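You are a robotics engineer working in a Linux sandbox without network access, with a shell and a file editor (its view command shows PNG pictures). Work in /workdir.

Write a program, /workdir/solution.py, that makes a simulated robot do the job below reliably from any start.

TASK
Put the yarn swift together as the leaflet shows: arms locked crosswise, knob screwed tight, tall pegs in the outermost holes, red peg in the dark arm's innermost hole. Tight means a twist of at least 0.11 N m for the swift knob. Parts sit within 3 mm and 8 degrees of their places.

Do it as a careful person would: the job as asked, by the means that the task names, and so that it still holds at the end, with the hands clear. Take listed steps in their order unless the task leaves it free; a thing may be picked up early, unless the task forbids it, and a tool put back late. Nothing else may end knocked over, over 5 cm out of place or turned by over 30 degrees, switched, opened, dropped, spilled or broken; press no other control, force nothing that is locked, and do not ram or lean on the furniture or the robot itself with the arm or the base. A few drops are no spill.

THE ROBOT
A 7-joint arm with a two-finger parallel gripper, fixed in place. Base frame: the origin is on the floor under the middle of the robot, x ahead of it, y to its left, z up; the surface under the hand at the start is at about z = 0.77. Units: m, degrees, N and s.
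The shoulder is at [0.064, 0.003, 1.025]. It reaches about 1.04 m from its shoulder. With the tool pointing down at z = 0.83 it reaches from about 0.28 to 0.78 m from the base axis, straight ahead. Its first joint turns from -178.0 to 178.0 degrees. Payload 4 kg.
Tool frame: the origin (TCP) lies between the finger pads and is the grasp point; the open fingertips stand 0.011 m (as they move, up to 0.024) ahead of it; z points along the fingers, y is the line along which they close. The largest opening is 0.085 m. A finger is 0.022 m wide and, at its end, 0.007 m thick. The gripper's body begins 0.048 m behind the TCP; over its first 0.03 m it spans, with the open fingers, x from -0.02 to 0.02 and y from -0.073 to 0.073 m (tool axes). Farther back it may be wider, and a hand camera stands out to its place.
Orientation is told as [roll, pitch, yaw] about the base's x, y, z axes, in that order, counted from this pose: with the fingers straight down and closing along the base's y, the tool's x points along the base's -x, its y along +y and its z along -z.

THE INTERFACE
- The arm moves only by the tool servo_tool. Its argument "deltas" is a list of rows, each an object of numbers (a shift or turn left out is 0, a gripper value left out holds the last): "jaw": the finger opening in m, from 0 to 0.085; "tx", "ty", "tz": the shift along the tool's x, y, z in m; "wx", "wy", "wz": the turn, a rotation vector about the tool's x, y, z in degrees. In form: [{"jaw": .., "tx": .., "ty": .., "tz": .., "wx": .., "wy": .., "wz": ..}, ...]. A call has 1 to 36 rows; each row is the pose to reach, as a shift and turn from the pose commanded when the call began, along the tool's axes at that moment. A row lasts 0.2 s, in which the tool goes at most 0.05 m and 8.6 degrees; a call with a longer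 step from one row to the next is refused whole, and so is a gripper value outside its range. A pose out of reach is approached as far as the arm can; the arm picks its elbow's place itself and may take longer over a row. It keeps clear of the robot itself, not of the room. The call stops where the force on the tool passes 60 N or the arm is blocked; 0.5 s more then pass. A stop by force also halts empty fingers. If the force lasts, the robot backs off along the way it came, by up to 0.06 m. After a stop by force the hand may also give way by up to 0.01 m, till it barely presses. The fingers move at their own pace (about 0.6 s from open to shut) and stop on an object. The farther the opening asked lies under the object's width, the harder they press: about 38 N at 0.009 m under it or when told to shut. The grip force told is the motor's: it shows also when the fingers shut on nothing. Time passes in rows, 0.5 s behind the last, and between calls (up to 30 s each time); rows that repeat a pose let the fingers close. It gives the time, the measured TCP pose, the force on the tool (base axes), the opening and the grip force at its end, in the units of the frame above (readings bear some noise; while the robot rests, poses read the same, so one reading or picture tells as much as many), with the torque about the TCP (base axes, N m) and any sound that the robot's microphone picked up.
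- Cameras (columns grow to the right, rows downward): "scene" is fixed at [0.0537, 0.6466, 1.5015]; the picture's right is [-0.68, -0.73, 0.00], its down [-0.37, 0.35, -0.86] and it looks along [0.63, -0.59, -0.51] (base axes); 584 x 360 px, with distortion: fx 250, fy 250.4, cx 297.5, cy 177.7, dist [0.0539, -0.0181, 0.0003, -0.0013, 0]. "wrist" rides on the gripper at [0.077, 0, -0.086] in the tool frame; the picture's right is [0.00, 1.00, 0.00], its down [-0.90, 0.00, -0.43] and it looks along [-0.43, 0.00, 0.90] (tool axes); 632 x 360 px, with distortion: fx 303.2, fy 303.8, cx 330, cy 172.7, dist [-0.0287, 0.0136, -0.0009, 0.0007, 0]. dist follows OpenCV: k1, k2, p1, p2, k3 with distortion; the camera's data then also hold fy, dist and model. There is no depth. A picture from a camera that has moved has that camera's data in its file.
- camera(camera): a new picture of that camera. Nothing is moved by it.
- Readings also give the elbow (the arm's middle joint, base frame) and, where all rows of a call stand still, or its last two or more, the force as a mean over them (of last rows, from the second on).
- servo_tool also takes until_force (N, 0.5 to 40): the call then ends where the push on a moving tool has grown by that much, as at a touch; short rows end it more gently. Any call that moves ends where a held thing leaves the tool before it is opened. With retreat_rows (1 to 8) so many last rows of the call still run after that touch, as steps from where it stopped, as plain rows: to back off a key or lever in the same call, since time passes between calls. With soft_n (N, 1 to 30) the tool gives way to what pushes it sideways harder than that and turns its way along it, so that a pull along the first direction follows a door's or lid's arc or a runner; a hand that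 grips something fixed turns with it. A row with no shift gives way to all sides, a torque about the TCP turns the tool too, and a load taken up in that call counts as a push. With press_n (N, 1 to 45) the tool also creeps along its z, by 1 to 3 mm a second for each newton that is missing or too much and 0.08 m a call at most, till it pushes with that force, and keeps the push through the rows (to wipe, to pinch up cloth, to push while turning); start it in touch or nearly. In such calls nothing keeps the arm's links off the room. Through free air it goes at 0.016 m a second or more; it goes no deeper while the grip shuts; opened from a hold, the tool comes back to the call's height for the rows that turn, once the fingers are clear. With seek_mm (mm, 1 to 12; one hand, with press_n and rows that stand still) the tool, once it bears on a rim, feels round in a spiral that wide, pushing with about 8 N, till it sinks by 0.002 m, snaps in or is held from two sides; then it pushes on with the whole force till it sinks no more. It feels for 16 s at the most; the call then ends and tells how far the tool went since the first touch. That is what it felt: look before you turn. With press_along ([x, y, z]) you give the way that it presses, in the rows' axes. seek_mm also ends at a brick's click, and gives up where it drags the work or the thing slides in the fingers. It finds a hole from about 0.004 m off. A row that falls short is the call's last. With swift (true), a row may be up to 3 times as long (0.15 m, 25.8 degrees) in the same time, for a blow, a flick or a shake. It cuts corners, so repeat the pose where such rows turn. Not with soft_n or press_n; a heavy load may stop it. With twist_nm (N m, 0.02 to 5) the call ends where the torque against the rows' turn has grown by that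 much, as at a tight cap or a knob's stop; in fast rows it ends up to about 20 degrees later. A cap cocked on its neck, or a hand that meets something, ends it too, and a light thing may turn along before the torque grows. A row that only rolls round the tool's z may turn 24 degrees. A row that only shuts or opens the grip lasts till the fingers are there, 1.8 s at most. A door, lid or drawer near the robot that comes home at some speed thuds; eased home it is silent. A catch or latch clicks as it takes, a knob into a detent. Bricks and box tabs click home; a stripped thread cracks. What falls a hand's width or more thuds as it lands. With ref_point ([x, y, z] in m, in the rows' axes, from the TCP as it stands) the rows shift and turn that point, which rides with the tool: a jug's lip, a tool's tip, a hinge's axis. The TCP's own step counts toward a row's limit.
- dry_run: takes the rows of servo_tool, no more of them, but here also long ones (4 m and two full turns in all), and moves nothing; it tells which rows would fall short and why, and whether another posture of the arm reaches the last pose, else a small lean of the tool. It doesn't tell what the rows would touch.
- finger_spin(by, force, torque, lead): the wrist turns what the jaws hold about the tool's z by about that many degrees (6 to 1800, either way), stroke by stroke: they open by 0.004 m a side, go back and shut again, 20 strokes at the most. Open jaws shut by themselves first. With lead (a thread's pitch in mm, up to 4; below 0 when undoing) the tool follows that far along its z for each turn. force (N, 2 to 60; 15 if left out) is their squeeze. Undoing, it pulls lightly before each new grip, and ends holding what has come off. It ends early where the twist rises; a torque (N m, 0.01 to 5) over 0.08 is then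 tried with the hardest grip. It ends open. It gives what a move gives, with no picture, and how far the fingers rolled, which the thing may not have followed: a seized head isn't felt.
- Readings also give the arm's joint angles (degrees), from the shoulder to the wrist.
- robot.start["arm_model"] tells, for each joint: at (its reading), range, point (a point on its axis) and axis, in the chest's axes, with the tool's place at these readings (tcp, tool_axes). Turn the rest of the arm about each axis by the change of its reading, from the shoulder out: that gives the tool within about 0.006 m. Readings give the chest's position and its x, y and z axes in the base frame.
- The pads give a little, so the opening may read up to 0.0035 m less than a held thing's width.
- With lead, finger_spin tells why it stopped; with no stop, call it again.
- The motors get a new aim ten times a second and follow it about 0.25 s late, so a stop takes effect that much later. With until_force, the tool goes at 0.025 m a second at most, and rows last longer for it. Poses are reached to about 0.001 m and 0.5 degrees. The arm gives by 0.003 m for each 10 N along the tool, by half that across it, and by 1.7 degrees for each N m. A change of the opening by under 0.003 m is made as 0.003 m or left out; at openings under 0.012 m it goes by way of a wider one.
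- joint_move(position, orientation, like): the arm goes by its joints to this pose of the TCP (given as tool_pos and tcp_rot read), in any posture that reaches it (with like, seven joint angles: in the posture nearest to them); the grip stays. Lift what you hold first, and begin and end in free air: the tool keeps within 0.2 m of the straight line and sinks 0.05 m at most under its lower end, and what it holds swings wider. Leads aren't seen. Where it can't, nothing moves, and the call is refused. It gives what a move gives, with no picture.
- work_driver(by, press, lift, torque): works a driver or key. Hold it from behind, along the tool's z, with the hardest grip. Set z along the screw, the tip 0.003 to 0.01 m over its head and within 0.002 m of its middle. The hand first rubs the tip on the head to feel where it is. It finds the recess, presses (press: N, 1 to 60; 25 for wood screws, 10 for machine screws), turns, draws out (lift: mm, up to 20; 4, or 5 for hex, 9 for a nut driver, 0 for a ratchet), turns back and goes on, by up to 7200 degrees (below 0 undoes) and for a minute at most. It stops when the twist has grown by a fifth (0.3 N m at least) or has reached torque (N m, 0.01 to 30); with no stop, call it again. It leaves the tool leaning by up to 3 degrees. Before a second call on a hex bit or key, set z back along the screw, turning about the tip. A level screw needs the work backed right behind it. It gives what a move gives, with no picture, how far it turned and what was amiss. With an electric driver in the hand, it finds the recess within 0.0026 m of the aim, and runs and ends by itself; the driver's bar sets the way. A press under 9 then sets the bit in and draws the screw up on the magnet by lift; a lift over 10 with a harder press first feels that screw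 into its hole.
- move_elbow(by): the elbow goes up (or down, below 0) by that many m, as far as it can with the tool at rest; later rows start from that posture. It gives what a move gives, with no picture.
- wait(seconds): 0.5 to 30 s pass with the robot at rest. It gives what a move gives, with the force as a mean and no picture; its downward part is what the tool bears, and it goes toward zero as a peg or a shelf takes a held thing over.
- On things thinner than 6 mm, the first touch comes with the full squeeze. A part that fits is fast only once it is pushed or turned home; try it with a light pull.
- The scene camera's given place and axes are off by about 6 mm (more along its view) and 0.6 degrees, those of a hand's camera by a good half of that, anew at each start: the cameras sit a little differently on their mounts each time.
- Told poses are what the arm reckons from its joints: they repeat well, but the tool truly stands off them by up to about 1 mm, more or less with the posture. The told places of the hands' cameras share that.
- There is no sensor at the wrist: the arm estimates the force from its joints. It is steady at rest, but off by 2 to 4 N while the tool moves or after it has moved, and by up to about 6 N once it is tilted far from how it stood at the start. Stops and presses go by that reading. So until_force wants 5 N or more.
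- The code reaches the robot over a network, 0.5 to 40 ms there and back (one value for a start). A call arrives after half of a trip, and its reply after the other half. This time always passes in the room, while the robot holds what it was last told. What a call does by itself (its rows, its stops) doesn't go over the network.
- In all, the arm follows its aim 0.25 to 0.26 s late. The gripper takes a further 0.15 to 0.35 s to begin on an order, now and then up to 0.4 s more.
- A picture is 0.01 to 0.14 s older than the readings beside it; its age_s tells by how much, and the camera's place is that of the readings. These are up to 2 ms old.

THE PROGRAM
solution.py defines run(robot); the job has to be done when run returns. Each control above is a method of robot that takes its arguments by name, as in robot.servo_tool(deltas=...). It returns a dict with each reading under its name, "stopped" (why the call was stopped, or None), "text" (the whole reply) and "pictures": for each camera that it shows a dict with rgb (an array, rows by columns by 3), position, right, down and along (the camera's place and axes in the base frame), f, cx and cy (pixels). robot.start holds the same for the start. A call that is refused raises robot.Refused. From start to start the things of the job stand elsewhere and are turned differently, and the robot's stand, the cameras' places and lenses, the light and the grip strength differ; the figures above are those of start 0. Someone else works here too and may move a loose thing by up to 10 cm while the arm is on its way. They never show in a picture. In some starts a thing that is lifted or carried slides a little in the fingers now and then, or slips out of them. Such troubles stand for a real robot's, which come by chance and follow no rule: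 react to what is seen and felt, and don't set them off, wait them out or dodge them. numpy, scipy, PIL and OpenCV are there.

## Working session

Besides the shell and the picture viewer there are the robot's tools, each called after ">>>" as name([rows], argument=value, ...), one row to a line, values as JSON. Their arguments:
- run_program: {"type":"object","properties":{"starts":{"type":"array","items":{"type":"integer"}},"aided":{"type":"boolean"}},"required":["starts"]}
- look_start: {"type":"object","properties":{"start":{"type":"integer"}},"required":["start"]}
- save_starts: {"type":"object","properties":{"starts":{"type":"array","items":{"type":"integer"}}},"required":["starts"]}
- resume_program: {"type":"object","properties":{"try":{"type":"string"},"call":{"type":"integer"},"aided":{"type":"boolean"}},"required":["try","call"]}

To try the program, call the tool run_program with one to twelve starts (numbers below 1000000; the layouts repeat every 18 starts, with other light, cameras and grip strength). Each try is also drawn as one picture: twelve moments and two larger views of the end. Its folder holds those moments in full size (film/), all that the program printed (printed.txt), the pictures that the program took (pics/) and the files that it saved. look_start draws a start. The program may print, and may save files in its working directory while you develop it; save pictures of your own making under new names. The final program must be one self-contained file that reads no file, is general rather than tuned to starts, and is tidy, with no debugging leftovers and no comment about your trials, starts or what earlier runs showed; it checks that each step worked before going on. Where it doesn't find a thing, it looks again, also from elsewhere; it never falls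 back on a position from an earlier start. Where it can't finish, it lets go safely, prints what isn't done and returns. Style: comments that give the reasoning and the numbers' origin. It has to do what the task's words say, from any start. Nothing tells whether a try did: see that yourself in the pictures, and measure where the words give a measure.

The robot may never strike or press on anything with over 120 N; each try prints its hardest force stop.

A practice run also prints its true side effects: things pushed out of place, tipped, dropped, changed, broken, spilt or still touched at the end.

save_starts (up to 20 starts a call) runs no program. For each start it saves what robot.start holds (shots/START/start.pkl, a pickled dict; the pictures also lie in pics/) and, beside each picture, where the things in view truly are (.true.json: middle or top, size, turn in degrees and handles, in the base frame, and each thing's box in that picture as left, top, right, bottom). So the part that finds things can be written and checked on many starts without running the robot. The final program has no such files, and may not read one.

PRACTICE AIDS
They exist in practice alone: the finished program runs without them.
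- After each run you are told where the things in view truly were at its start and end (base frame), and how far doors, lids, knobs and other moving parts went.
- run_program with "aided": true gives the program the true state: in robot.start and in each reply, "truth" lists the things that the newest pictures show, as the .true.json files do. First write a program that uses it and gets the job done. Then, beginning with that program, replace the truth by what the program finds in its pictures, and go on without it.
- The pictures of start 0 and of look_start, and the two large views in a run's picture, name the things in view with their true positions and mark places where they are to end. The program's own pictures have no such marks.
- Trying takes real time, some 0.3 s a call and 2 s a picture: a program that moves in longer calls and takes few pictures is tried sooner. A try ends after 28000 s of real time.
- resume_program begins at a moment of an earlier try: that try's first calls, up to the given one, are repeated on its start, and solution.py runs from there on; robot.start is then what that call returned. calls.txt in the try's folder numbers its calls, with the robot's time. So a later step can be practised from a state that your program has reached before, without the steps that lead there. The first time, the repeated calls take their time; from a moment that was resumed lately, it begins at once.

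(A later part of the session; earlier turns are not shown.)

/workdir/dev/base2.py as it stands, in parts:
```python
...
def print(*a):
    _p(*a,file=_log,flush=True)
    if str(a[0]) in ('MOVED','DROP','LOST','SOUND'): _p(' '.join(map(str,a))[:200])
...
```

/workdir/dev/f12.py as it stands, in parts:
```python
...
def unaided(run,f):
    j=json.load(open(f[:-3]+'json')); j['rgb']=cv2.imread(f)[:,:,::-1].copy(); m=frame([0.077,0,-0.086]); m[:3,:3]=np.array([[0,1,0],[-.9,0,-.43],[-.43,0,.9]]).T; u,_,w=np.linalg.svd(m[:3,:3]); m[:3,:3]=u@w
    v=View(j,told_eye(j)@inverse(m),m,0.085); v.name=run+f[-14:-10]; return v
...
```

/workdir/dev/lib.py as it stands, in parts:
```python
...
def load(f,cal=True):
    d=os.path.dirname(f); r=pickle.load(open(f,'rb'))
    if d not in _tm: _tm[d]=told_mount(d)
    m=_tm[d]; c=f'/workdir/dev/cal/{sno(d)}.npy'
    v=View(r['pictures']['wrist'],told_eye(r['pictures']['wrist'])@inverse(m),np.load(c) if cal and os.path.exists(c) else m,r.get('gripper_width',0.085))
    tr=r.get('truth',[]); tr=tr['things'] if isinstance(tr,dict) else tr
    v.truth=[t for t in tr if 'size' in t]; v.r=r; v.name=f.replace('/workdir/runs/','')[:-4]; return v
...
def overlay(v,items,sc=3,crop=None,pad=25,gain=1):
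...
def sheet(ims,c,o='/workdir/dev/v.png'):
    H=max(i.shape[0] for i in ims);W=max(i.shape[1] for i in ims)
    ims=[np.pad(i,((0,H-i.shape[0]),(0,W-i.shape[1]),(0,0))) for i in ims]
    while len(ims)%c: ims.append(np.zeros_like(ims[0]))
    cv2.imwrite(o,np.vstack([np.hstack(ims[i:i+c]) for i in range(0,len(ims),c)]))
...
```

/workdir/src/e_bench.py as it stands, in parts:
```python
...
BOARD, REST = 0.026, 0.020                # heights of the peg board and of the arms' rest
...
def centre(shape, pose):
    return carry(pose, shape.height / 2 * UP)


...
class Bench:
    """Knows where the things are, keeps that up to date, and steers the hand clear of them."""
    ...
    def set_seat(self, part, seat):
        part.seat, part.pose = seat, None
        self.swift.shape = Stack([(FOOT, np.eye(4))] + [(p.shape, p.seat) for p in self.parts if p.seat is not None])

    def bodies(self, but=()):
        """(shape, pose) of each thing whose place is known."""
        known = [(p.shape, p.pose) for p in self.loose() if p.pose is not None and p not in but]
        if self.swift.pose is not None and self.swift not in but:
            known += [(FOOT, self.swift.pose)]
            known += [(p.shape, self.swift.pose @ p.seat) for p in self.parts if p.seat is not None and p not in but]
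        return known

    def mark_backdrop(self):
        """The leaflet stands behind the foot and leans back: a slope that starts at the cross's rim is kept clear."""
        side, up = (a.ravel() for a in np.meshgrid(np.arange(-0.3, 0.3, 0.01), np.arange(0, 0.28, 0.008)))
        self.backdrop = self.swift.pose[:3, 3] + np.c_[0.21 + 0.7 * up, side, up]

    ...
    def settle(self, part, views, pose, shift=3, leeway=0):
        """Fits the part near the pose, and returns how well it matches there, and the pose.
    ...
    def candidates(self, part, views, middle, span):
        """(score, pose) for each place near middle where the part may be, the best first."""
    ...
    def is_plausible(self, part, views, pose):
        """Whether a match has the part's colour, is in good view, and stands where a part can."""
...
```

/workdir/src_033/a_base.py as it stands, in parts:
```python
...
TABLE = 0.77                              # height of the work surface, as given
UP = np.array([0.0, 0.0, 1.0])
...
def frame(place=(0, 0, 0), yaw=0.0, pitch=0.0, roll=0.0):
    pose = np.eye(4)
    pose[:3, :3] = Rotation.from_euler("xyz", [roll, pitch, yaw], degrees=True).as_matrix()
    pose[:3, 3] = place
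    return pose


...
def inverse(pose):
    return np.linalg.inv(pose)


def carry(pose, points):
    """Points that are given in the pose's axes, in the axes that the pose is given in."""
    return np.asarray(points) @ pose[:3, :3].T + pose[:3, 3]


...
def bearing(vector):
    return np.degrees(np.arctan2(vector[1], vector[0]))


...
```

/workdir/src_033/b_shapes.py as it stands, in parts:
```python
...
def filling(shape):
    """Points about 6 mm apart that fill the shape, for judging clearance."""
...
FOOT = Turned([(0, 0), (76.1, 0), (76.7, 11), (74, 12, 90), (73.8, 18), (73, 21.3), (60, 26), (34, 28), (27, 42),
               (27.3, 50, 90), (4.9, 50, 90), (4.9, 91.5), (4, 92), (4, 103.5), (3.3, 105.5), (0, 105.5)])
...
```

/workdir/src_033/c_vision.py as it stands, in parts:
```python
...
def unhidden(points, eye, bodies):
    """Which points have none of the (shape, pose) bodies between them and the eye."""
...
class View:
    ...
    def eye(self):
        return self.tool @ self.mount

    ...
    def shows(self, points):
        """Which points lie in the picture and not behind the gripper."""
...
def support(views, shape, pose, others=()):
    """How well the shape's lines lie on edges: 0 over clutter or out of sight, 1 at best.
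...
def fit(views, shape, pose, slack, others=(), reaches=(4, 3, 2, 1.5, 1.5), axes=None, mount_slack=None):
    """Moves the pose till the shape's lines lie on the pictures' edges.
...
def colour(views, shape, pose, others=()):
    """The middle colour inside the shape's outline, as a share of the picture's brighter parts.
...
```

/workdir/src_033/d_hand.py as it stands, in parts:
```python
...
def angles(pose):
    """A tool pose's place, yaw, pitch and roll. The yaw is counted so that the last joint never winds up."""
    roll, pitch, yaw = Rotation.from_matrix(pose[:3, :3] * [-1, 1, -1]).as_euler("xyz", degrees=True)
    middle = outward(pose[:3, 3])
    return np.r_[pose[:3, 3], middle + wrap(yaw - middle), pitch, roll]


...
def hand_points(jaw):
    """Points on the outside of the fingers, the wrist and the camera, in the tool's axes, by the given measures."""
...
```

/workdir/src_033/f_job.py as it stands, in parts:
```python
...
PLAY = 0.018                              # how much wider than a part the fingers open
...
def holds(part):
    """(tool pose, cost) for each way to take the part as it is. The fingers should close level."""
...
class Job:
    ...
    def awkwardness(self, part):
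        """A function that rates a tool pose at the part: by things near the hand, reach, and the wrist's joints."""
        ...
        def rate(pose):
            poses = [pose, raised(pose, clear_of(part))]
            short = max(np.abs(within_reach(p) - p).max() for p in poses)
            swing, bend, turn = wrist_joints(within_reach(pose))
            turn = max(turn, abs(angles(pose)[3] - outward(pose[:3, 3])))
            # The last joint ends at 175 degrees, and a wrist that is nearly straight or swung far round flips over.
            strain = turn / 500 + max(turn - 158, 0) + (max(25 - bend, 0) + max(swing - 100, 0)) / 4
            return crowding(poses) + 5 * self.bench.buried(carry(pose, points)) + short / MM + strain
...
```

View /workdir/dev/v.png

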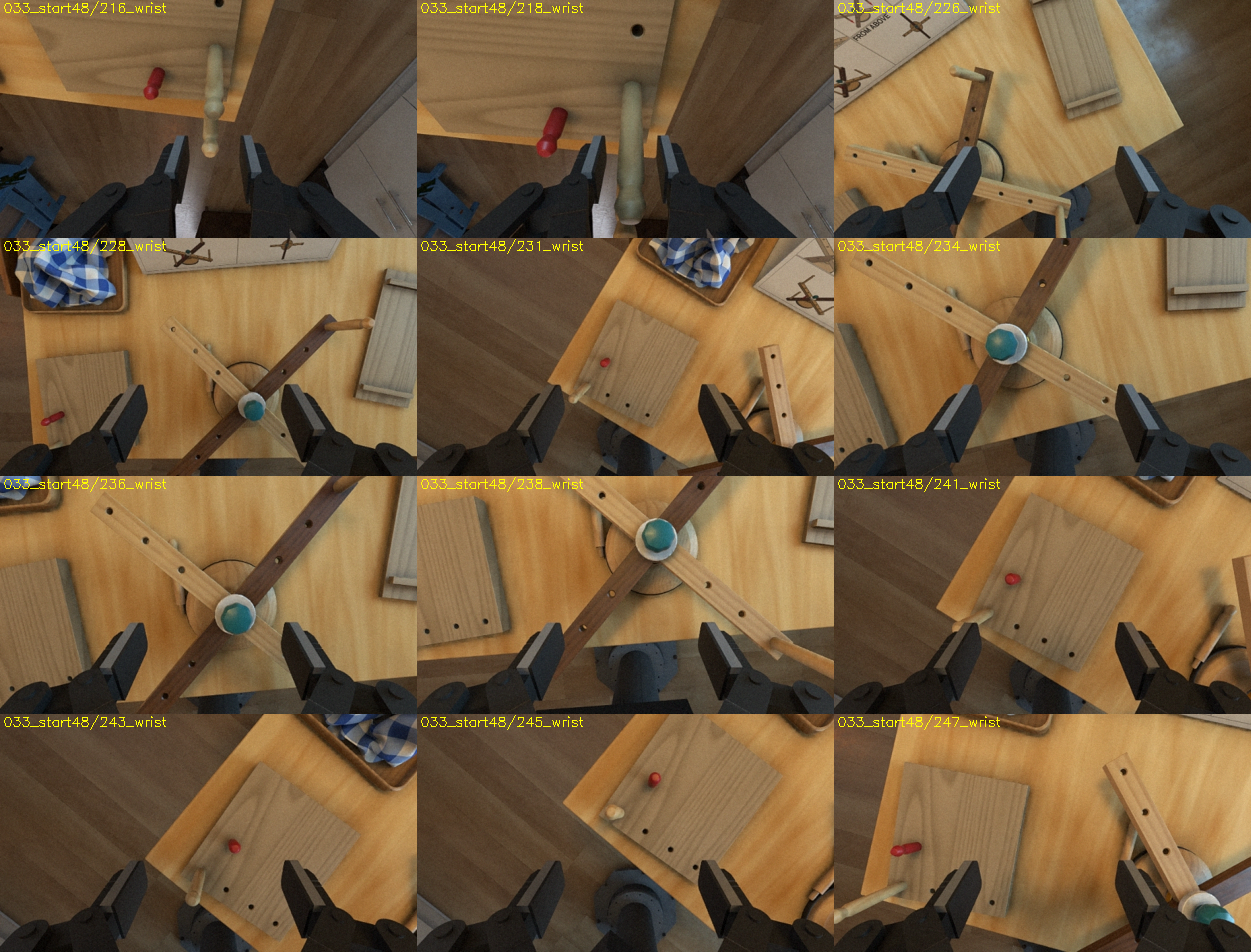

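```bash
cd /workdir; grep -H "slipped" runs/*/printed.txt | sed 's/printed.txt:Setback://' | awk '{print}' | head -60; ls -d runs/0[12]*_start* runs/03*_start* | wc -l; cat dev/gset.py dev/g4.py dev/drops.py; cat dev/hooks.py dev/x_inj.py
```

```text
runs/020_start10/ the light arm slipped out of the fingers.
runs/020_start7/ the light arm slipped out of the fingers.
runs/021_start14/ the tall peg slipped out of the fingers.
runs/021_start21/ the dark arm slipped out of the fingers.
runs/021_start22/ the brass disc slipped out of the fingers.
runs/021_start22/ the tall peg slipped out of the fingers.
runs/024_start23/ the light arm slipped out of the fingers.
runs/024_start23/ the dark arm slipped out of the fingers.
runs/024_start25/ the light arm slipped out of the fingers.
runs/025_start10/ the light arm slipped out of the fingers.
runs/025_start14/ the tall peg slipped out of the fingers.
runs/026_start35/ the light arm slipped out of the fingers.
runs/028_start39/ the light arm slipped out of the fingers.
runs/028_start39/ the dark arm slipped out of the fingers.
runs/029_start13/ the dark arm slipped out of the fingers.
runs/029_start7/ the light arm slipped out of the fingers.
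runs/030_start13/ the brass disc slipped out of the fingers.
runs/033_start48/ the tall peg slipped out of the fingers.
108
from lib import *
import re
PARTS={p.name:p for p in parts_in_order()}
TN={'foot':'swift foot','brass disc':'brass bearing disc','light arm':'light swift arm','dark arm':'dark swift arm','white collar':'white collar','knob':'swift knob','tall peg':'tall swift peg','red peg':'short red peg'}
def sequences(pat='02[0-9]'):
    for f in sorted(glob.glob(f'/workdir/runs/{pat}_start*/log.txt')):
        run=f.split('/')[3]; L=open(f).read().split('\n'); cur=None; pick=None; out=[]
        for l in L:
            m=re.search(r' p(\d+)\]',l); n=int(m.group(1)) if m else None
            if 'PICK' in l: pick=int(re.search(r'tilt (\d+)',l).group(1))<10 if 'tilt' in l else True; cur=None
            elif ' PUT ' in l:
                cur=dict(run=run,name=l.split('PUT ')[1],pick=n,pics=[],sits=[]) if pick else None; pick=None
                if cur: out.append(cur)
            elif 'SETBACK' in l: cur=None
            elif cur and '  grip' in l: cur['pics'].append(n)
            elif cur and '  sits '+cur['name'] in l: cur['sits'].append(n)
        yield from (c for c in out if c['pics'])
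def nominal(s):
    r=pickle.load(open(f"/workdir/runs/{s['run']}/{s['pick']:03d}_p.pkl",'rb')); p=PARTS[s['name']]
    pitch=min((p.pitch+m for m in (0,8,16)),key=lambda a:abs(a-r['tcp_rot'][1]))
    return inverse(grasp(p,0,pitch))
def err(v,name,grip):
    c=centre(PARTS[name].shape,v.tool@grip); t=true(v,TN[name],c)
    return (c-t['centre'])*1000 if t else np.full(3,np.nan)
from wset import *
import sys
def bench_of(V,skip,V0=()):
    b=Bench(type('H',(),{'held':None})()); T={(t['name'],tuple(np.round(t['centre'],2))):t for v in V for t in v.truth}
    for t in [t for v in [*V0,*V] for t in v.truth]:
        if t['name']=='peg board': b.board=frame([*t['centre'][:2],TABLE+BOARD],t['yaw']+90)
    free=list(b.parts); me=next(p for p in free if NAME[p.name]==skip['name']); free.remove(me)
    for t in T.values():
        if np.linalg.norm(np.subtract(t['centre'],skip['centre']))<.004: continue
        if t['name']=='swift foot': b.swift.pose=frame([*t['centre'][:2],TABLE]); continue
        p=next((p for p in free if NAME.get(p.name)==t['name']),None)
        if not p: continue
        free.remove(p)
        if t['tilt']<10 or t['tilt']>170: p.pose=frame(t['centre'],t['yaw'],t['tilt'])@frame(-p.shape.height/2*UP)
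        else: p.pose=max(((support(V,p.shape,q),q) for y in range(0,360,3) for q in [frame(t['centre'],y,t['tilt'])@frame(-p.shape.height/2*UP)]),key=lambda f:f[0])[1]
    me.upset=True
    return b,me
if __name__=='__main__':
  C=pickle.load(open('wset.pkl','rb'))
  for run,n0,n,t in C[int(sys.argv[1])::2]:
    V=[P(run,n+k) for k in range(3)]; V0=[P(run,n0+k) for k in range(3)]
    b,part=bench_of(V,t,V0); t0=time.time()
    tp=max(((support(V,part.shape,q,b.bodies()),q) for y in range(0,360,2) for q in [frame(t['centre'],y,t['tilt'])@frame(-part.shape.height/2*UP)]),key=lambda f:f[0])
    b.first=V0
    c=b.candidates(part,V,np.array([.55,0]),.6)
    d=[np.linalg.norm(centre(part.shape,p)[:2]-t['centre'][:2])<.03 for s,p in c]
    old=[support(V0,part.shape,p) for s,p in c]
    c2=sorted([(s-max(o,0),k) for (s,p),o,k in zip(c,old,d)],reverse=True)
    def rep(sc,d): 
        r=d.index(True) if True in d else -1; f=d.index(False) if False in d else -1
        return f"rank {r:2d} true {sc[r] if r>=0 else 0:.2f} false {sc[f] if f>=0 else 0:.2f}"
    print(run,n,part.name,t['centre'][2],f'raw {tp[0]:.2f}/{support(V0,part.shape,tp[1]):.2f} |',rep([s for s,_ in c],d),'|',rep([s for s,_ in c2],[k for _,k in c2]),f'{time.time()-t0:.0f}s',flush=True)
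from lib import *
import re
NAME={'brass disc':'brass bearing disc','white collar':'white collar','knob':'swift knob','tall peg':'tall swift peg','red peg':'short red peg'}
def drops(pat='022'):
    for f in sorted(glob.glob(f'/workdir/runs/{pat}_start*/log.txt')):
        run=f.split('/')[-2]
        for l in open(f):
            m=re.search(r'DROP ([a-z ]+) (\d+) (\[[^\]]*\])',l)
            if m: yield run,m.group(1),int(m.group(2)),np.array(eval(m.group(3)))
if __name__=='__main__':
    ims=[]; seen={}
    for run,nm,n,spot in drops():
        v=P(run,n); T=[t for t in v.truth if t['name']==NAME[nm] and not (nm=='tall peg' and abs(t['centre'][2]-.8415)<.002) and (run,tuple(t['centre'])) not in seen]
        if not T: print(run,nm,'none'); continue
        t=min(T,key=lambda t:np.linalg.norm(t['centre'][:2]-spot)); seen[run,tuple(t['centre'])]=1
        print(run[-2:],nm,n,'off %.0f'%(1000*np.linalg.norm(t['centre'][:2]-spot)),'z',t['centre'][2],'tilt',t['tilt'],end=' | ')
        if t['tilt']>3 or t['centre'][2]>.82:
            c=v.project(np.array(t['centre'])); im=overlay(v,[],sc=2); im=cv2.getRectSubPix(im,(256,200),tuple(map(float,c*2))); cv2.putText(im,f"{run[-2:]} {nm} {t['tilt']} {t['centre'][2]}",(3,12),0,.4,(0,255,255)); ims.append(im)
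    sheet(ims,5)


# ======== dev hooks ========
import pickle as _pk, time as _tm, traceback as _tb
np.set_printoptions(precision=2,suppress=True,linewidth=250)
_log=open('log.txt','w'); _S={'truth':[],'t':0,'n':0,'calls':0}
def _L(*a): print(f"[{_S['t']:6.1f} c{_S['calls']} p{_S['n']-1}]",*a,file=_log,flush=True)
_N={'foot':'swift foot','brass disc':'brass bearing disc','light arm':'light swift arm','dark arm':'dark swift arm','white collar':'white collar','knob':'swift knob','tall peg':'tall swift peg','red peg':'short red peg'}
def _err(part,pose):
    c=carry(pose,[0,0,(0.1055 if part.name=='foot' else part.shape.height)/2]); T=[t for t in _S['truth'] if t['name']==_N[part.name]]
    if not T: return 'no truth'
    t=min(T,key=lambda t:np.linalg.norm(c-t['centre'])); s=f"err {np.round((c-t['centre'])*1000,1)} tilt {tilt(pose):.1f}/{t['tilt']}"
    if part.is_arm: s+=f" yaw {wrap(bearing(pose[:3,0])-t['yaw'],180):.1f}"
    return s
class _Proxy:
    def __init__(s,r): s._r=r; s.start=r.start; s.Refused=r.Refused; s.last=r.start; s.rec=[]
    def __getattr__(s,k):
        def f(**kw):
            r=getattr(s._r,k)(**kw); _S['calls']+=1; _S['t']=r.get('time',_S['t'])
            if k=='camera':
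                tr=r.get('truth',[]); tr=tr['things'] if isinstance(tr,dict) else tr; _S['truth']=[t for t in tr if 'size' in t]
                _pk.dump({**{a:b for a,b in s.last.items() if a!='pictures'},**r},open(f"{_S['n']:03d}_p.pkl",'wb')); _S['n']+=1
            else:
                s.last=r
                if r.get('stopped') or 'heard' in r['text'] or 'out of reach' in r['text'] or k!='servo_tool':
                    std=('time','tool_pos','tcp_rot','force','moment','gripper_w','grip_force','joint','elbow','chest','truth','mean f','stopped:')
                    _L('CALL',k,r.get('stopped'),r.get('tool_pos'),r.get('force'),r.get('gripper_width'),[l[:150] for l in r['text'].split('\n') if not l.startswith(std)])
            return r
        return f
def _wrap(cls,name,after=None,before=None):
    g=getattr(cls,name)
    def f(self,*a,**k):
        if before: before(self,*a,**k)
        r=g(self,*a,**k)
        if after: after(self,r,*a,**k)
        return r
    setattr(cls,name,f)
_sup=support; _last=[0,0]
def support(*a,**k):
    _last[0]=_sup(*a,**k); return _last[0]
_fit=fit
def fit(*a,**k):
    _last[1]=_fit(*a,**k); return _last[1]
def _mg(h,r,v):
    _L('  grip',h.held.name,f'{_sup([v],h.held.shape,h.grip):.2f}',_err(h.held,h.pose@h.grip),'w',h.jaw,'in tool',np.round(h.grip[:3,3]*1000,1))
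_wrap(Hand,'measure_grip',_mg)
_fo=Bench.follow
def _follow(b,part,v,**k):
    old=part.pose
    try: _fo(b,part,v,**k)
    finally: _L('  follow',part.name,f'{_sup(v,part.shape,part.pose,b.bodies([part])):.2f}',_err(part,part.pose),'moved',f'{apart(old,part.pose)*1000:.1f} {wrap(bearing(part.pose[:3,0])-bearing(old[:3,0])):.1f}')
Bench.follow=_follow
_wrap(Bench,'candidates',lambda b,r,part,v,m,span:_L('  cand',part.name,len(v),span,' | '.join(f"{s:.2f} {np.round(p[:3,3],3).tolist()} t{tilt(p):.0f}" for s,p in r[:3]),_err(part,r[0][1]) if r else ''))
def _cal(b,r): _L('calibrated',_err(b.swift,b.swift.pose),np.round((b.hand.mount-inverse(tool_frame(b.hand.robot.start['tool_pos'],*b.hand.robot.start['tcp_rot'][::-1]))@told_eye(b.hand.robot.start['pictures']['wrist']))[:3,3]*1000,1)); np.save('mount.npy',np.array([inverse(tool_frame(b.hand.robot.start['tool_pos'],*b.hand.robot.start['tcp_rot'][::-1]))@told_eye(b.hand.robot.start['pictures']['wrist']),b.hand.mount]))
_wrap(Bench,'calibrate',_cal)
_wrap(Bench,'travel',lambda b,r,goal,jaw=None:_L('  at',np.round(angles(goal),3).tolist(),np.round(b.hand.joints).astype(int).tolist()))
_wrap(Job,'pick',before=lambda j,p:_L('PICK',p.name,np.round(p.pose[:3,3],3).tolist(),f'tilt {tilt(p.pose):.0f} heading {bearing(p.pose[:3,2]):.0f}'))
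_wrap(Job,'set_down',before=lambda j,p:_L('SET DOWN',np.round(p[:3,3],3).tolist(),f'tilt {tilt(p):.0f} heading {bearing(p[:3,2]):.0f}'))
_wrap(Job,'put',before=lambda j,p:_L('PUT',p.name))
_wrap(Job,'lay_out_cross',lambda j,r:_L('cross',bearing(j.swift.pose[:3,0])))
_wrap(Job,'sits',lambda j,r,part,seat,v:_L('  sits',part.name,r,f'{_last[0]:.2f}',_err(part,_last[1]),'off nominal',np.round((_last[1]-j.swift.pose@seat)[:3,3]*1000,1)))
def _rattle(j,r):
    a=j.hand.look(); j.robot.wait(seconds=0.7); b=j.hand.look(); d=np.abs(cv2.blur(grey(a.rgb)/a.bright-grey(b.rgb)/b.bright,(3,3)))*150; _L('RATTLE',(d>8).sum(),(d>15).sum(),f'{d.max():.0f}',[(t['name'][:9],t['tilt']) for t in _S['truth'] if t['tilt']>0 and 'leaf' not in t['name']])
_wrap(Job,'inspect',_rattle)
_si=Setback.__init__
def _sinit(s,*a): _L('SETBACK',*a); _si(s,*a)
Setback.__init__=_sinit
_run=run
def run(robot):
    t=_tm.process_time(); p=_Proxy(robot)
    try: _run(p)
    except Exception: _L(_tb.format_exc()); raise
    finally: _L('END cpu',_tm.process_time()-t)

# practice only: lets parts fall on their way, to exercise the recovery
_put=Job.put; _done=set(); _rng=[]
_PLAN={'brass disc':.5,'white collar':.2,'knob':1,'tall peg':.3,'red peg':1}
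def _put2(j,part):
    hand=j.hand
    if not _rng: _rng.append(np.random.default_rng(int(j.robot.start['pictures']['wrist']['rgb'].sum())%100000))
    rng=_rng[0]
    if part not in _done:
        _done.add(part)
        if rng.random()<_PLAN.get(part.name,0):
            target=j.bench.board[:2,3]+rng.uniform(-.03,.03,2)+(j.swift.pose[:2,3]-j.bench.board[:2,3])*rng.uniform(0,.25)
            way=(target-hand.aim[:2,3])*rng.uniform(.6,1)
            q=angles(hand.aim); tip=rng.choice([25,40]) if part.name in ('knob','red peg') else 0
            hand.go(raised(hand.aim,.05*part.is_peg*bool(tip)),within_reach(tool_frame(q[:3]+[*way,rng.uniform(0,.03)],q[3],q[4]+tip)),step=0.02,rest=0)
            part.pose=hand.aim@hand.grip; hand.held=None
            hand.go(jaw=part.width+0.008,rest=2)
            raise Setback(f'INJECTED drop of the {part.name}')
    _put(j,part)
Job.put=_put2
```

```bash
cd /workdir/dev; cat lib.py | head -60; cat > h1.py <<'E'
from f12 import *
run='033_start48'; D=f'/workdir/runs/{run}/pics/'
U=lambda n: unaided(run,D+f'{n:03d}_wrist.png')
for n in sorted(int(f[-13:-10]) for f in glob.glob(D+'*_wrist.png')):
    if n<35 or 165<n<180 or 220<n<345:
        v=U(n); print(n,np.round(angles(v.tool),2).tolist(),end=' | ')
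E
python h1.py
```

```text
import glob,pickle,os,time
for _f in sorted(glob.glob('/workdir/src/[a-z]_*.py')): exec(compile(open(_f).read(),_f,'exec'))
RUNS=sorted(glob.glob('/workdir/runs/01[12]_start*'),key=lambda d:int(d.split('start')[1]))
def sno(d): return int(d.split('start')[1].split('/')[0])
def told_mount(d):
    s=pickle.load(open(f'/workdir/shots/{sno(d)}/start.pkl','rb'))
    r,p,y=s['tcp_rot']; return inverse(tool_frame(s['tool_pos'],y,p,r))@told_eye(s['pictures']['wrist'])
_tm={}
def load(f,cal=True):
    d=os.path.dirname(f); r=pickle.load(open(f,'rb'))
    if d not in _tm: _tm[d]=told_mount(d)
    m=_tm[d]; c=f'/workdir/dev/cal/{sno(d)}.npy'
    v=View(r['pictures']['wrist'],told_eye(r['pictures']['wrist'])@inverse(m),np.load(c) if cal and os.path.exists(c) else m,r.get('gripper_width',0.085))
    tr=r.get('truth',[]); tr=tr['things'] if isinstance(tr,dict) else tr
    v.truth=[t for t in tr if 'size' in t]; v.r=r; v.name=f.replace('/workdir/runs/','')[:-4]; return v
def pic(d,tag,cal=True):
    g=sorted(glob.glob(f'{d}/[0-9][0-9][0-9]_{tag}.pkl')); return load(g[-1],cal) if g else None
def true(v,name,near=None):
    c=[t for t in v.truth if t['name']==name]
    if not c: return None
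    near=v.tool[:3,3] if near is None else near
    return min(c,key=lambda t:np.linalg.norm(np.subtract(t['centre'][:len(near)],near)))
def overlay(v,items,sc=3,crop=None,pad=25,gain=1):
    im=cv2.resize(np.clip(v.rgb[:,:,::-1]*gain,0,255).astype(np.uint8),None,fx=sc,fy=sc,interpolation=cv2.INTER_CUBIC); al=[]
    for it in items:
        _,uv,_,_=v.outline(it[0],it[1],it[2] if len(it)>2 else ()); al.append(uv)
        for x,y in np.round((uv+.5)*sc-.5).astype(int): im[y:y+1+(sc<3),x:x+1+(sc<3)]=(0,255,0)
    if crop:
        al=np.vstack(al); c=(al.min(0)+al.max(0))/2 if len(al) else v.middle
        im=cv2.getRectSubPix(im,(int(crop[0]*sc),int(crop[1]*sc)),tuple(map(float,np.round(c*sc))))
    cv2.putText(im,v.name[4:],(3,12),0,0.4,(0,255,255),1); return im
def sheet(ims,c,o='/workdir/dev/v.png'):
    H=max(i.shape[0] for i in ims);W=max(i.shape[1] for i in ims)
    ims=[np.pad(i,((0,H-i.shape[0]),(0,W-i.shape[1]),(0,0))) for i in ims]
    while len(ims)%c: ims.append(np.zeros_like(ims[0]))
    cv2.imwrite(o,np.vstack([np.hstack(ims[i:i+c]) for i in range(0,len(ims),c)]))
np.set_printoptions(precision=2,suppress=True,linewidth=200)
def P(run,n):
    d=glob.glob(f'/workdir/runs/{run}')[0]; r=pickle.load(open(f'{d}/{n:03d}_p.pkl','rb')); m=np.load(d+'/mount.npy')
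    v=View(r['pictures']['wrist'],tool_frame(r['tool_pos'],*r['tcp_rot'][::-1]),m[1],r['gripper_width']); tr=r.get('truth',[]); tr=tr['things'] if isinstance(tr,dict) else tr
    v.truth=[t for t in tr if 'size' in t]; v.r=r; v.name=f'{os.path.basename(d)}/{n}'; return v
0 [0.47, -0.1, 1.05, -0.04, 0.14, 0.0] | 5 [0.5, -0.29, 1.12, 149.95, 22.1, -0.16] | 8 [0.58, 0.0, 1.12, 179.82, 21.99, -0.19] | 10 [0.49, 0.31, 1.12, 212.17, 22.17, -0.13] | 14 [0.45, -0.11, 1.0, 166.4, 22.12, 0.17] | 16 [0.5, -0.04, 1.0, 175.27, 21.85, -0.06] | 19 [0.41, -0.03, 1.0, 176.24, 22.05, -0.12] | 21 [0.49, -0.06, 1.0, 172.51, -0.36, -0.12] | 23 [0.49, -0.06, 0.93, 172.39, 17.85, 0.19] | 26 [0.49, -0.06, 0.92, 62.53, -0.07, -0.11] | 28 [0.49, -0.06, 0.93, 172.62, -0.29, -0.17] | 31 [0.49, -0.06, 0.93, 282.61, 0.03, -0.05] | 169 [0.49, -0.07, 0.95, 46.19, 0.13, 0.75] | 172 [0.5, -0.29, 1.12, 149.86, 22.12, -0.21] | 174 [0.58, 0.0, 1.12, 179.76, 21.73, -0.03] | 176 [0.49, 0.31, 1.12, 212.25, 21.88, 0.02] | 226 [0.5, -0.29, 1.12, 150.09, 21.87, -0.06] | 228 [0.58, 0.0, 1.12, 179.81, 21.79, 0.15] | 231 [0.49, 0.31, 1.12, 212.18, 21.83, -0.09] | 234 [0.44, -0.11, 1.0, 165.68, 22.11, -0.21] | 236 [0.5, -0.04, 1.0, 174.81, 21.65, -0.04] | 238 [0.41, -0.03, 1.0, 175.29, 21.97, -0.14] | 241 [0.45, 0.29, 1.0, 212.65, 21.99, 0.01] | 243 [0.44, 0.38, 1.0, 220.36, 21.88, -0.0] | 245 [0.36, 0.32, 1.0, 220.86, 21.76, -0.01] | 247 [0.52, 0.15, 1.0, 195.9, 22.23, -0.14] | 249 [0.53, 0.24, 1.0, 203.88, 21.75, -0.27] | 251 [0.45, 0.2, 1.0, 203.91, 21.78, -0.24] | 255 [0.43, -0.4, 1.0, 137.44, 22.06, 0.08] | 257 [0.49, -0.35, 1.0, 144.72, 26.52, 0.05] | 259 [0.44, -0.3, 1.0, 144.74, 22.14, 0.11] | 263 [0.22, 0.31, 1.12, 234.94, 22.01, 0.06] | 265 [0.38, 0.12, 1.12, 198.04, 21.87, -0.05] | 267 [0.37, -0.12, 1.12,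 161.93, 22.09, 0.08] | 269 [0.22, -0.31, 1.12, 124.86, 21.99, -0.04] | 272 [0.52, 0.15, 1.0, 195.75, 21.85, -0.41] | 274 [0.53, 0.24, 1.0, 203.7, 21.8, 0.01] | 276 [0.45, 0.2, 1.0, 204.15, 21.85, 0.03] | 279 [0.39, 0.3, 1.0, 217.42, 22.18, -0.29] | 281 [0.37, 0.39, 1.0, 226.13, 21.83, 0.04] | 283 [0.3, 0.32, 1.0, 226.64, 21.94, 0.08] | 287 [0.41, -0.42, 1.0, 134.7, 21.68, 0.03] | 289 [0.47, -0.37, 1.0, 141.71, 27.12, -0.2] | 291 [0.42, -0.33, 1.0, 142.27, 21.99, -0.08] | 293 [0.48, -0.36, 1.0, 142.73, 22.53, -0.06] | 296 [0.52, -0.3, 1.0, 150.4, 30.18, 0.46] | 298 [0.48, -0.27, 1.0, 150.56, 22.13, -0.1] | 300 [0.42, -0.42, 1.12, 134.93, 31.68, -0.12] | 302 [0.58, -0.15, 1.12, 164.85, 31.64, -0.06] | 304 [0.58, 0.16, 1.12, 195.19, 31.67, 0.33] | 306 [0.42, 0.42, 1.12, 224.84, 31.82, -0.12] | 309 [0.52, 0.15, 1.0, 195.92, 22.19, -0.2] | 311 [0.53, 0.24, 1.0, 203.71, 22.04, 0.21] | 313 [0.45, 0.2, 1.0, 204.12, 21.93, 0.01] | 315 [0.39, 0.3, 1.0, 217.6, 22.0, 0.09] | 317 [0.37, 0.39, 1.0, 226.13, 21.92, -0.19] | 319 [0.3, 0.32, 1.0, 226.55, 22.09, -0.19] | 322 [0.53, 0.27, 1.0, 207.01, 38.08, -0.27] | 324 [0.51, 0.32, 1.0, 211.48, 38.07, -0.41] | 326 [0.51, 0.32, 1.0, 211.89, 37.86, 0.17] | 328 [0.38, 0.36, 0.95, 220.04, -18.0, 0.29] | 330 [0.38, 0.36, 0.88, 220.15, -17.74, -0.14] | 334 [0.64, 0.09, 0.98, 235.47, -18.02, 0.23] | 337 [0.64, 0.08, 0.95, 235.45, -18.02, 0.21] | 339 [0.64, 0.09, 0.93, 235.57, -18.35, -0.18] | 342 [0.64, 0.09, 1.01, 235.62, -18.76, -0.1] | 
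```

```bash
cd /workdir/dev; cat > h2.py <<'E'
from f12 import *
run='033_start48'; D=f'/workdir/runs/{run}/pics/'
U0=lambda n: unaided(run,D+f'{n:03d}_wrist.png')
V=[U0(n) for n in (21,23,26,28,31)]
foot=fit(V,FOOT,frame([.49,-.067,TABLE]),[5,5,0,0,0,0],reaches=(10,8,6,4,3,2,1.5,1.5),mount_slack=[4,4,6,.4,.4,.4]); mount=V[0].mount
def U(n):
    v=U0(n); v.mount=mount; return v
def bench():
    b=Bench(type('H',(),{'held':None})()); b.swift.pose=frame(foot[:3,3],45); b.mark_backdrop(); b.board=frame([.477,.295,TABLE+BOARD],5)
    d,l,k,c,kn,*pegs=b.parts
    b.set_seat(d,frame(d.seated*UP)); b.set_seat(l,frame(l.seated*UP)); b.set_seat(k,frame(k.seated*UP,90)); b.set_seat(c,frame(c.seated*UP)); b.set_seat(kn,frame(kn.seated*UP))
    b.set_seat(pegs[0],frame([0,-.21,pegs[0].seated])); b.set_seat(pegs[1],frame([-.21,0,pegs[0].seated]))
    pegs[3].pose=frame([.383,.362,.779]); pegs[4].pose=frame([.452,.353,.779]); pegs[2].upset=True
    b.before_pegs=[U(n) for n in (172,174,176)]
    return b,pegs[2]
if __name__=='__main__':
    b,part=bench(); oth=b.bodies([part])
    V=[U(n) for n in (234,236,238)]
    s,tp=max(((support(V,part.shape,q,oth),q) for y in range(0,360,2) for q in [frame([.546,.018,.778],y,90)@frame(-part.shape.height/2*UP)]),key=lambda f:f[0]); print(s,bearing(tp[:3,2]))
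    for ns in ((226,228,231),(234,236,238),(241,243,245),(247,249,251),(263,265,267,269),(300,302,304,306)):
        V=[U(n) for n in ns]; sc,p=b.settle(part,V,tp); pts=carry(p,filling(part.shape))
        print(ns,'true',f'{sc:.2f} raw {support(V,part.shape,p,oth):.2f} before {support(b.before_pegs,part.shape,p):.2f}',b.is_plausible(part,V,p),[round(float((v.shows(pts)&unhidden(pts,v.eye[:3,3],oth)).mean()),2) for v in V],colour(V,part.shape,p,oth))
        wide=V[0].tool[2,3]>1.1
        c=b.candidates(part,V,*((np.array([.55,0]),.6) if wide else (np.array([.546,.018]),.14)))
        print('    ',[(round(float(s),2),np.round(centre(part.shape,p),3).tolist()) for s,p in c[:5]])
    sheet([overlay(U(n),[(part.shape,tp,oth)],sc=2,crop=(160,160)) for n in (226,228,231,234,236,238,241,247,265,267,302,304)],4)
E
time python h2.py
```

```text
0.3219058148559111 26.0
(226, 228, 231) true 0.29 raw 0.20 before 0.05 False [0.28, 0.15, 0.74] [0.76 0.55 0.31]
     [(0.38, [0.487, -0.377, 0.842]), (0.35, [0.487, -0.379, 0.832])]
(234, 236, 238) true 0.46 raw 0.35 before 0.03 False [0.04, 0.11, 0.61] [1.1  0.88 0.51]
     [(0.39, [0.545, 0.019, 0.778]), (0.36, [0.545, 0.019, 0.776])]
(241, 243, 245) true 0.34 raw 0.23 before 0.03 False [0.85, 0.04, 0.08] [0.68 0.48 0.26]
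     [(0.53, [0.545, 0.018, 0.778]), (0.49, [0.545, 0.018, 0.778]), (0.48, [0.545, 0.015, 0.778]), (0.47, [0.544, 0.03, 0.778]), (0.46, [0.545, 0.016, 0.778])]
(247, 249, 251) true 0.28 raw 0.15 before 0.01 False [0.67, 0.63, 0.81] [0.63 0.46 0.25]
     [(0.6, [0.545, 0.018, 0.778]), (0.6, [0.545, 0.018, 0.778]), (0.57, [0.545, 0.019, 0.78]), (0.56, [0.545, 0.017, 0.777]), (0.54, [0.545, 0.018, 0.778])]
(263, 265, 267, 269) true 0.38 raw 0.26 before 0.03 False [0.58, 0.87, 0.33, 0.0] [0.77 0.56 0.3 ]
     [(0.37, [0.576, -0.35, 0.778])]
(300, 302, 304, 306) true 0.33 raw 0.22 before 0.03 False [0.0, 0.0, 0.66, 0.0] [0.8  0.54 0.29]
     [(0.51, [0.809, 0.476, 0.778]), (0.43, [0.899, 0.38, 0.778]), (0.41, [0.47, -0.133, 0.858]), (0.4, [0.9, 0.381, 0.777]), (0.39, [0.765, 0.47, 0.778])]
real	2m43.706s
user	2m44.815s
sys	0m6.694s
```

View /workdir/dev/v.png

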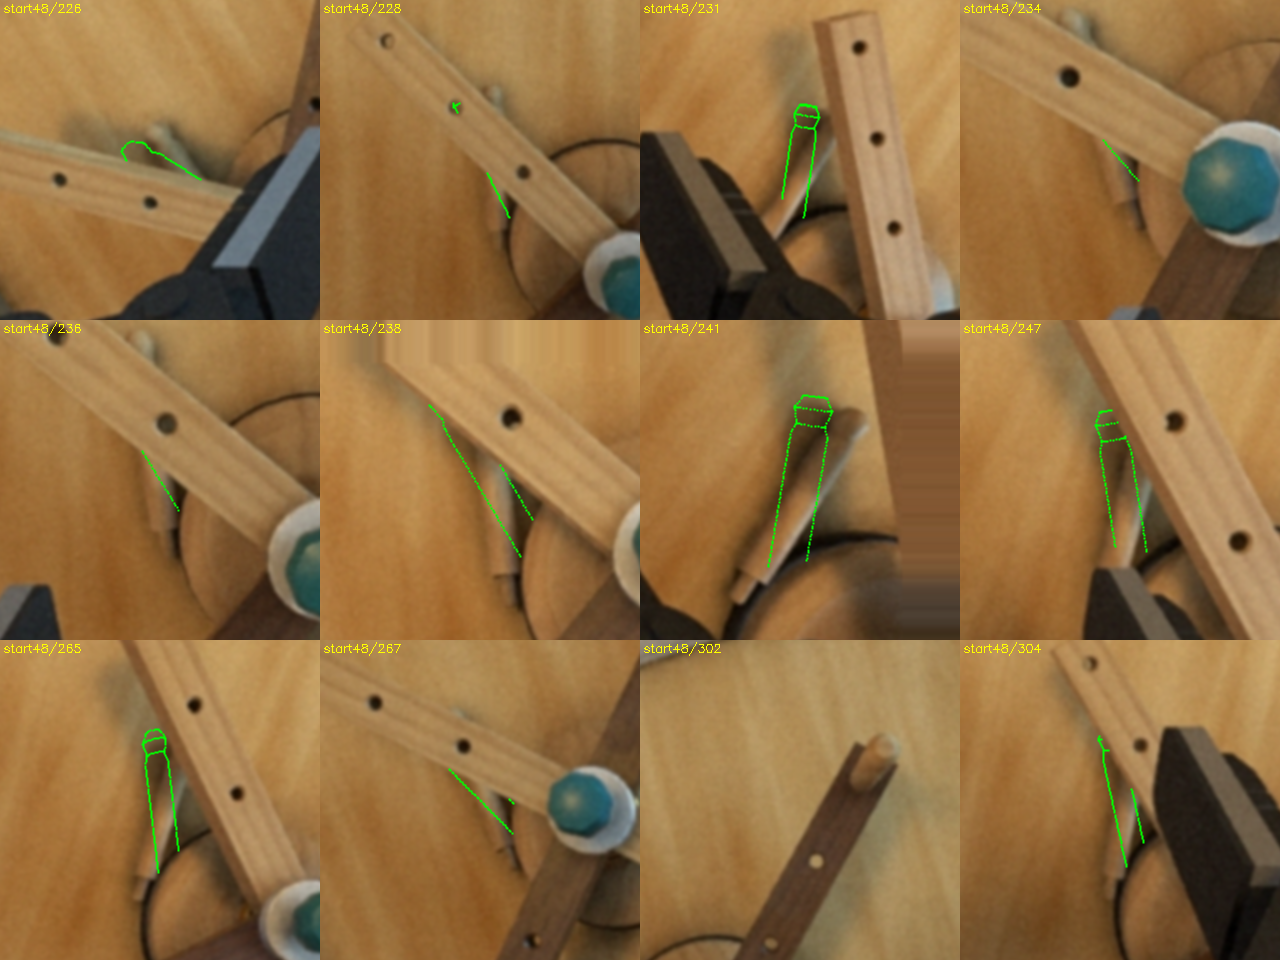

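```bash
cd /workdir/dev; cat > h3.py <<'E'
from h2 import *
b,part=bench(); V=[U(n) for n in (247,249,251)]
f='h3.pkl'
if not os.path.exists(f): pickle.dump(b.candidates(part,V,np.array([.546,.018]),.02)[0][1],open(f,'wb'))
part.pose=pickle.load(open(f,'rb')); print(bearing(part.pose[:3,2]),centre(part.shape,part.pose))
oth=b.bodies([part])
for ns in ((226,228,231),(234,236,238),(241,243,245),(247,249,251),(263,265,267,269),(300,302,304,306)):
    V=[U(n) for n in ns]; sc,p=b.settle(part,V,part.pose); pts=carry(p,filling(part.shape))
    print(ns,'true',f'{sc:.2f} raw {support(V,part.shape,p,oth):.2f} before {support(b.before_pegs,part.shape,p):.2f}',b.is_plausible(part,V,p),[round(float((v.shows(pts)&unhidden(pts,v.eye[:3,3],oth)).mean()),2) for v in V])
print([bool(v.shows(np.array([.809,.476,.778]))) for v in b.before_pegs])
j=Job.__new__(Job); j.bench=b; j.swift=b.swift; start=b.swift.pose
pts=hand_points(part.width+PLAY)
for turn in range(-75,76,15):
    b.swift.pose=start@frame(yaw=turn); rate=j.awkwardness(part); tree=cKDTree(np.vstack([carry(p,filling(s)) for s,p in b.bodies([part])]))
    H=sorted(((rate(t)+c,c,t) for t,c in holds(part)),key=lambda h:h[0])[:2]
    print(turn,*[f'| {r:.1f} c{c:.1f} {np.round(angles(t),3)[3:].round()} at {carry(inverse(part.pose),t[:3,3])[2]/.125:.2f} gap {tree.query(carry(t,pts))[0].min()*1000:.0f}' for r,c,t in H])
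E
python h3.py
```

```text
2.3687122824666176 [0.55 0.02 0.78]
(226, 228, 231) true 0.35 raw 0.24 before 0.03 True [0.4, 0.49, 0.61]
(234, 236, 238) true 0.40 raw 0.26 before 0.01 True [0.47, 0.44, 0.61]
(241, 243, 245) true 0.52 raw 0.41 before 0.03 True [0.99, 0.03, 0.33]
(247, 249, 251) true 0.60 raw 0.48 before 0.02 True [0.47, 0.48, 0.97]
(263, 265, 267, 269) true 0.52 raw 0.41 before 0.03 True [0.65, 0.83, 0.51, 0.03]
(300, 302, 304, 306) true 0.48 raw 0.38 before 0.04 True [0.0, 0.19, 0.66, 0.0]
[False, False, False]
-75 | 19.4 c3.5 [182.   0.   0.] at 0.72 gap 2 | 24.4 c11.4 [182.   0.  -8.] at 0.72 gap 1
-60 | 5.9 c3.5 [182.   0.   0.] at 0.72 gap 8 | 13.7 c11.4 [182.   0.  -8.] at 0.72 gap 8
-45 | 5.2 c3.5 [182.   0.   0.] at 0.72 gap 7 | 7.5 c3.0 [182.   0.   0.] at 0.57 gap 6
-30 | 10.5 c3.5 [182.   0.   0.] at 0.72 gap 2 | 10.8 c3.0 [182.   0.   0.] at 0.57 gap 3
-15 | 20.3 c3.0 [182.   0.   0.] at 0.57 gap 2 | 21.9 c3.5 [182.   0.   0.] at 0.72 gap 2
0 | 26.1 c3.5 [182.   0.   0.] at 0.72 gap 0 | 27.7 c3.0 [182.   0.   0.] at 0.57 gap 1
15 | 19.4 c3.5 [182.   0.   0.] at 0.72 gap 2 | 24.4 c11.4 [182.   0.  -8.] at 0.72 gap 1
30 | 5.9 c3.5 [182.   0.   0.] at 0.72 gap 8 | 13.7 c11.4 [182.   0.  -8.] at 0.72 gap 8
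45 | 5.2 c3.5 [182.   0.   0.] at 0.72 gap 7 | 7.5 c3.0 [182.   0.   0.] at 0.57 gap 6
60 | 10.6 c3.5 [182.   0.   0.] at 0.72 gap 2 | 10.8 c3.0 [182.   0.   0.] at 0.57 gap 3
75 | 20.6 c3.0 [182.   0.   0.] at 0.57 gap 2 | 23.1 c3.5 [182.   0.   0.] at 0.40 gap 1
```

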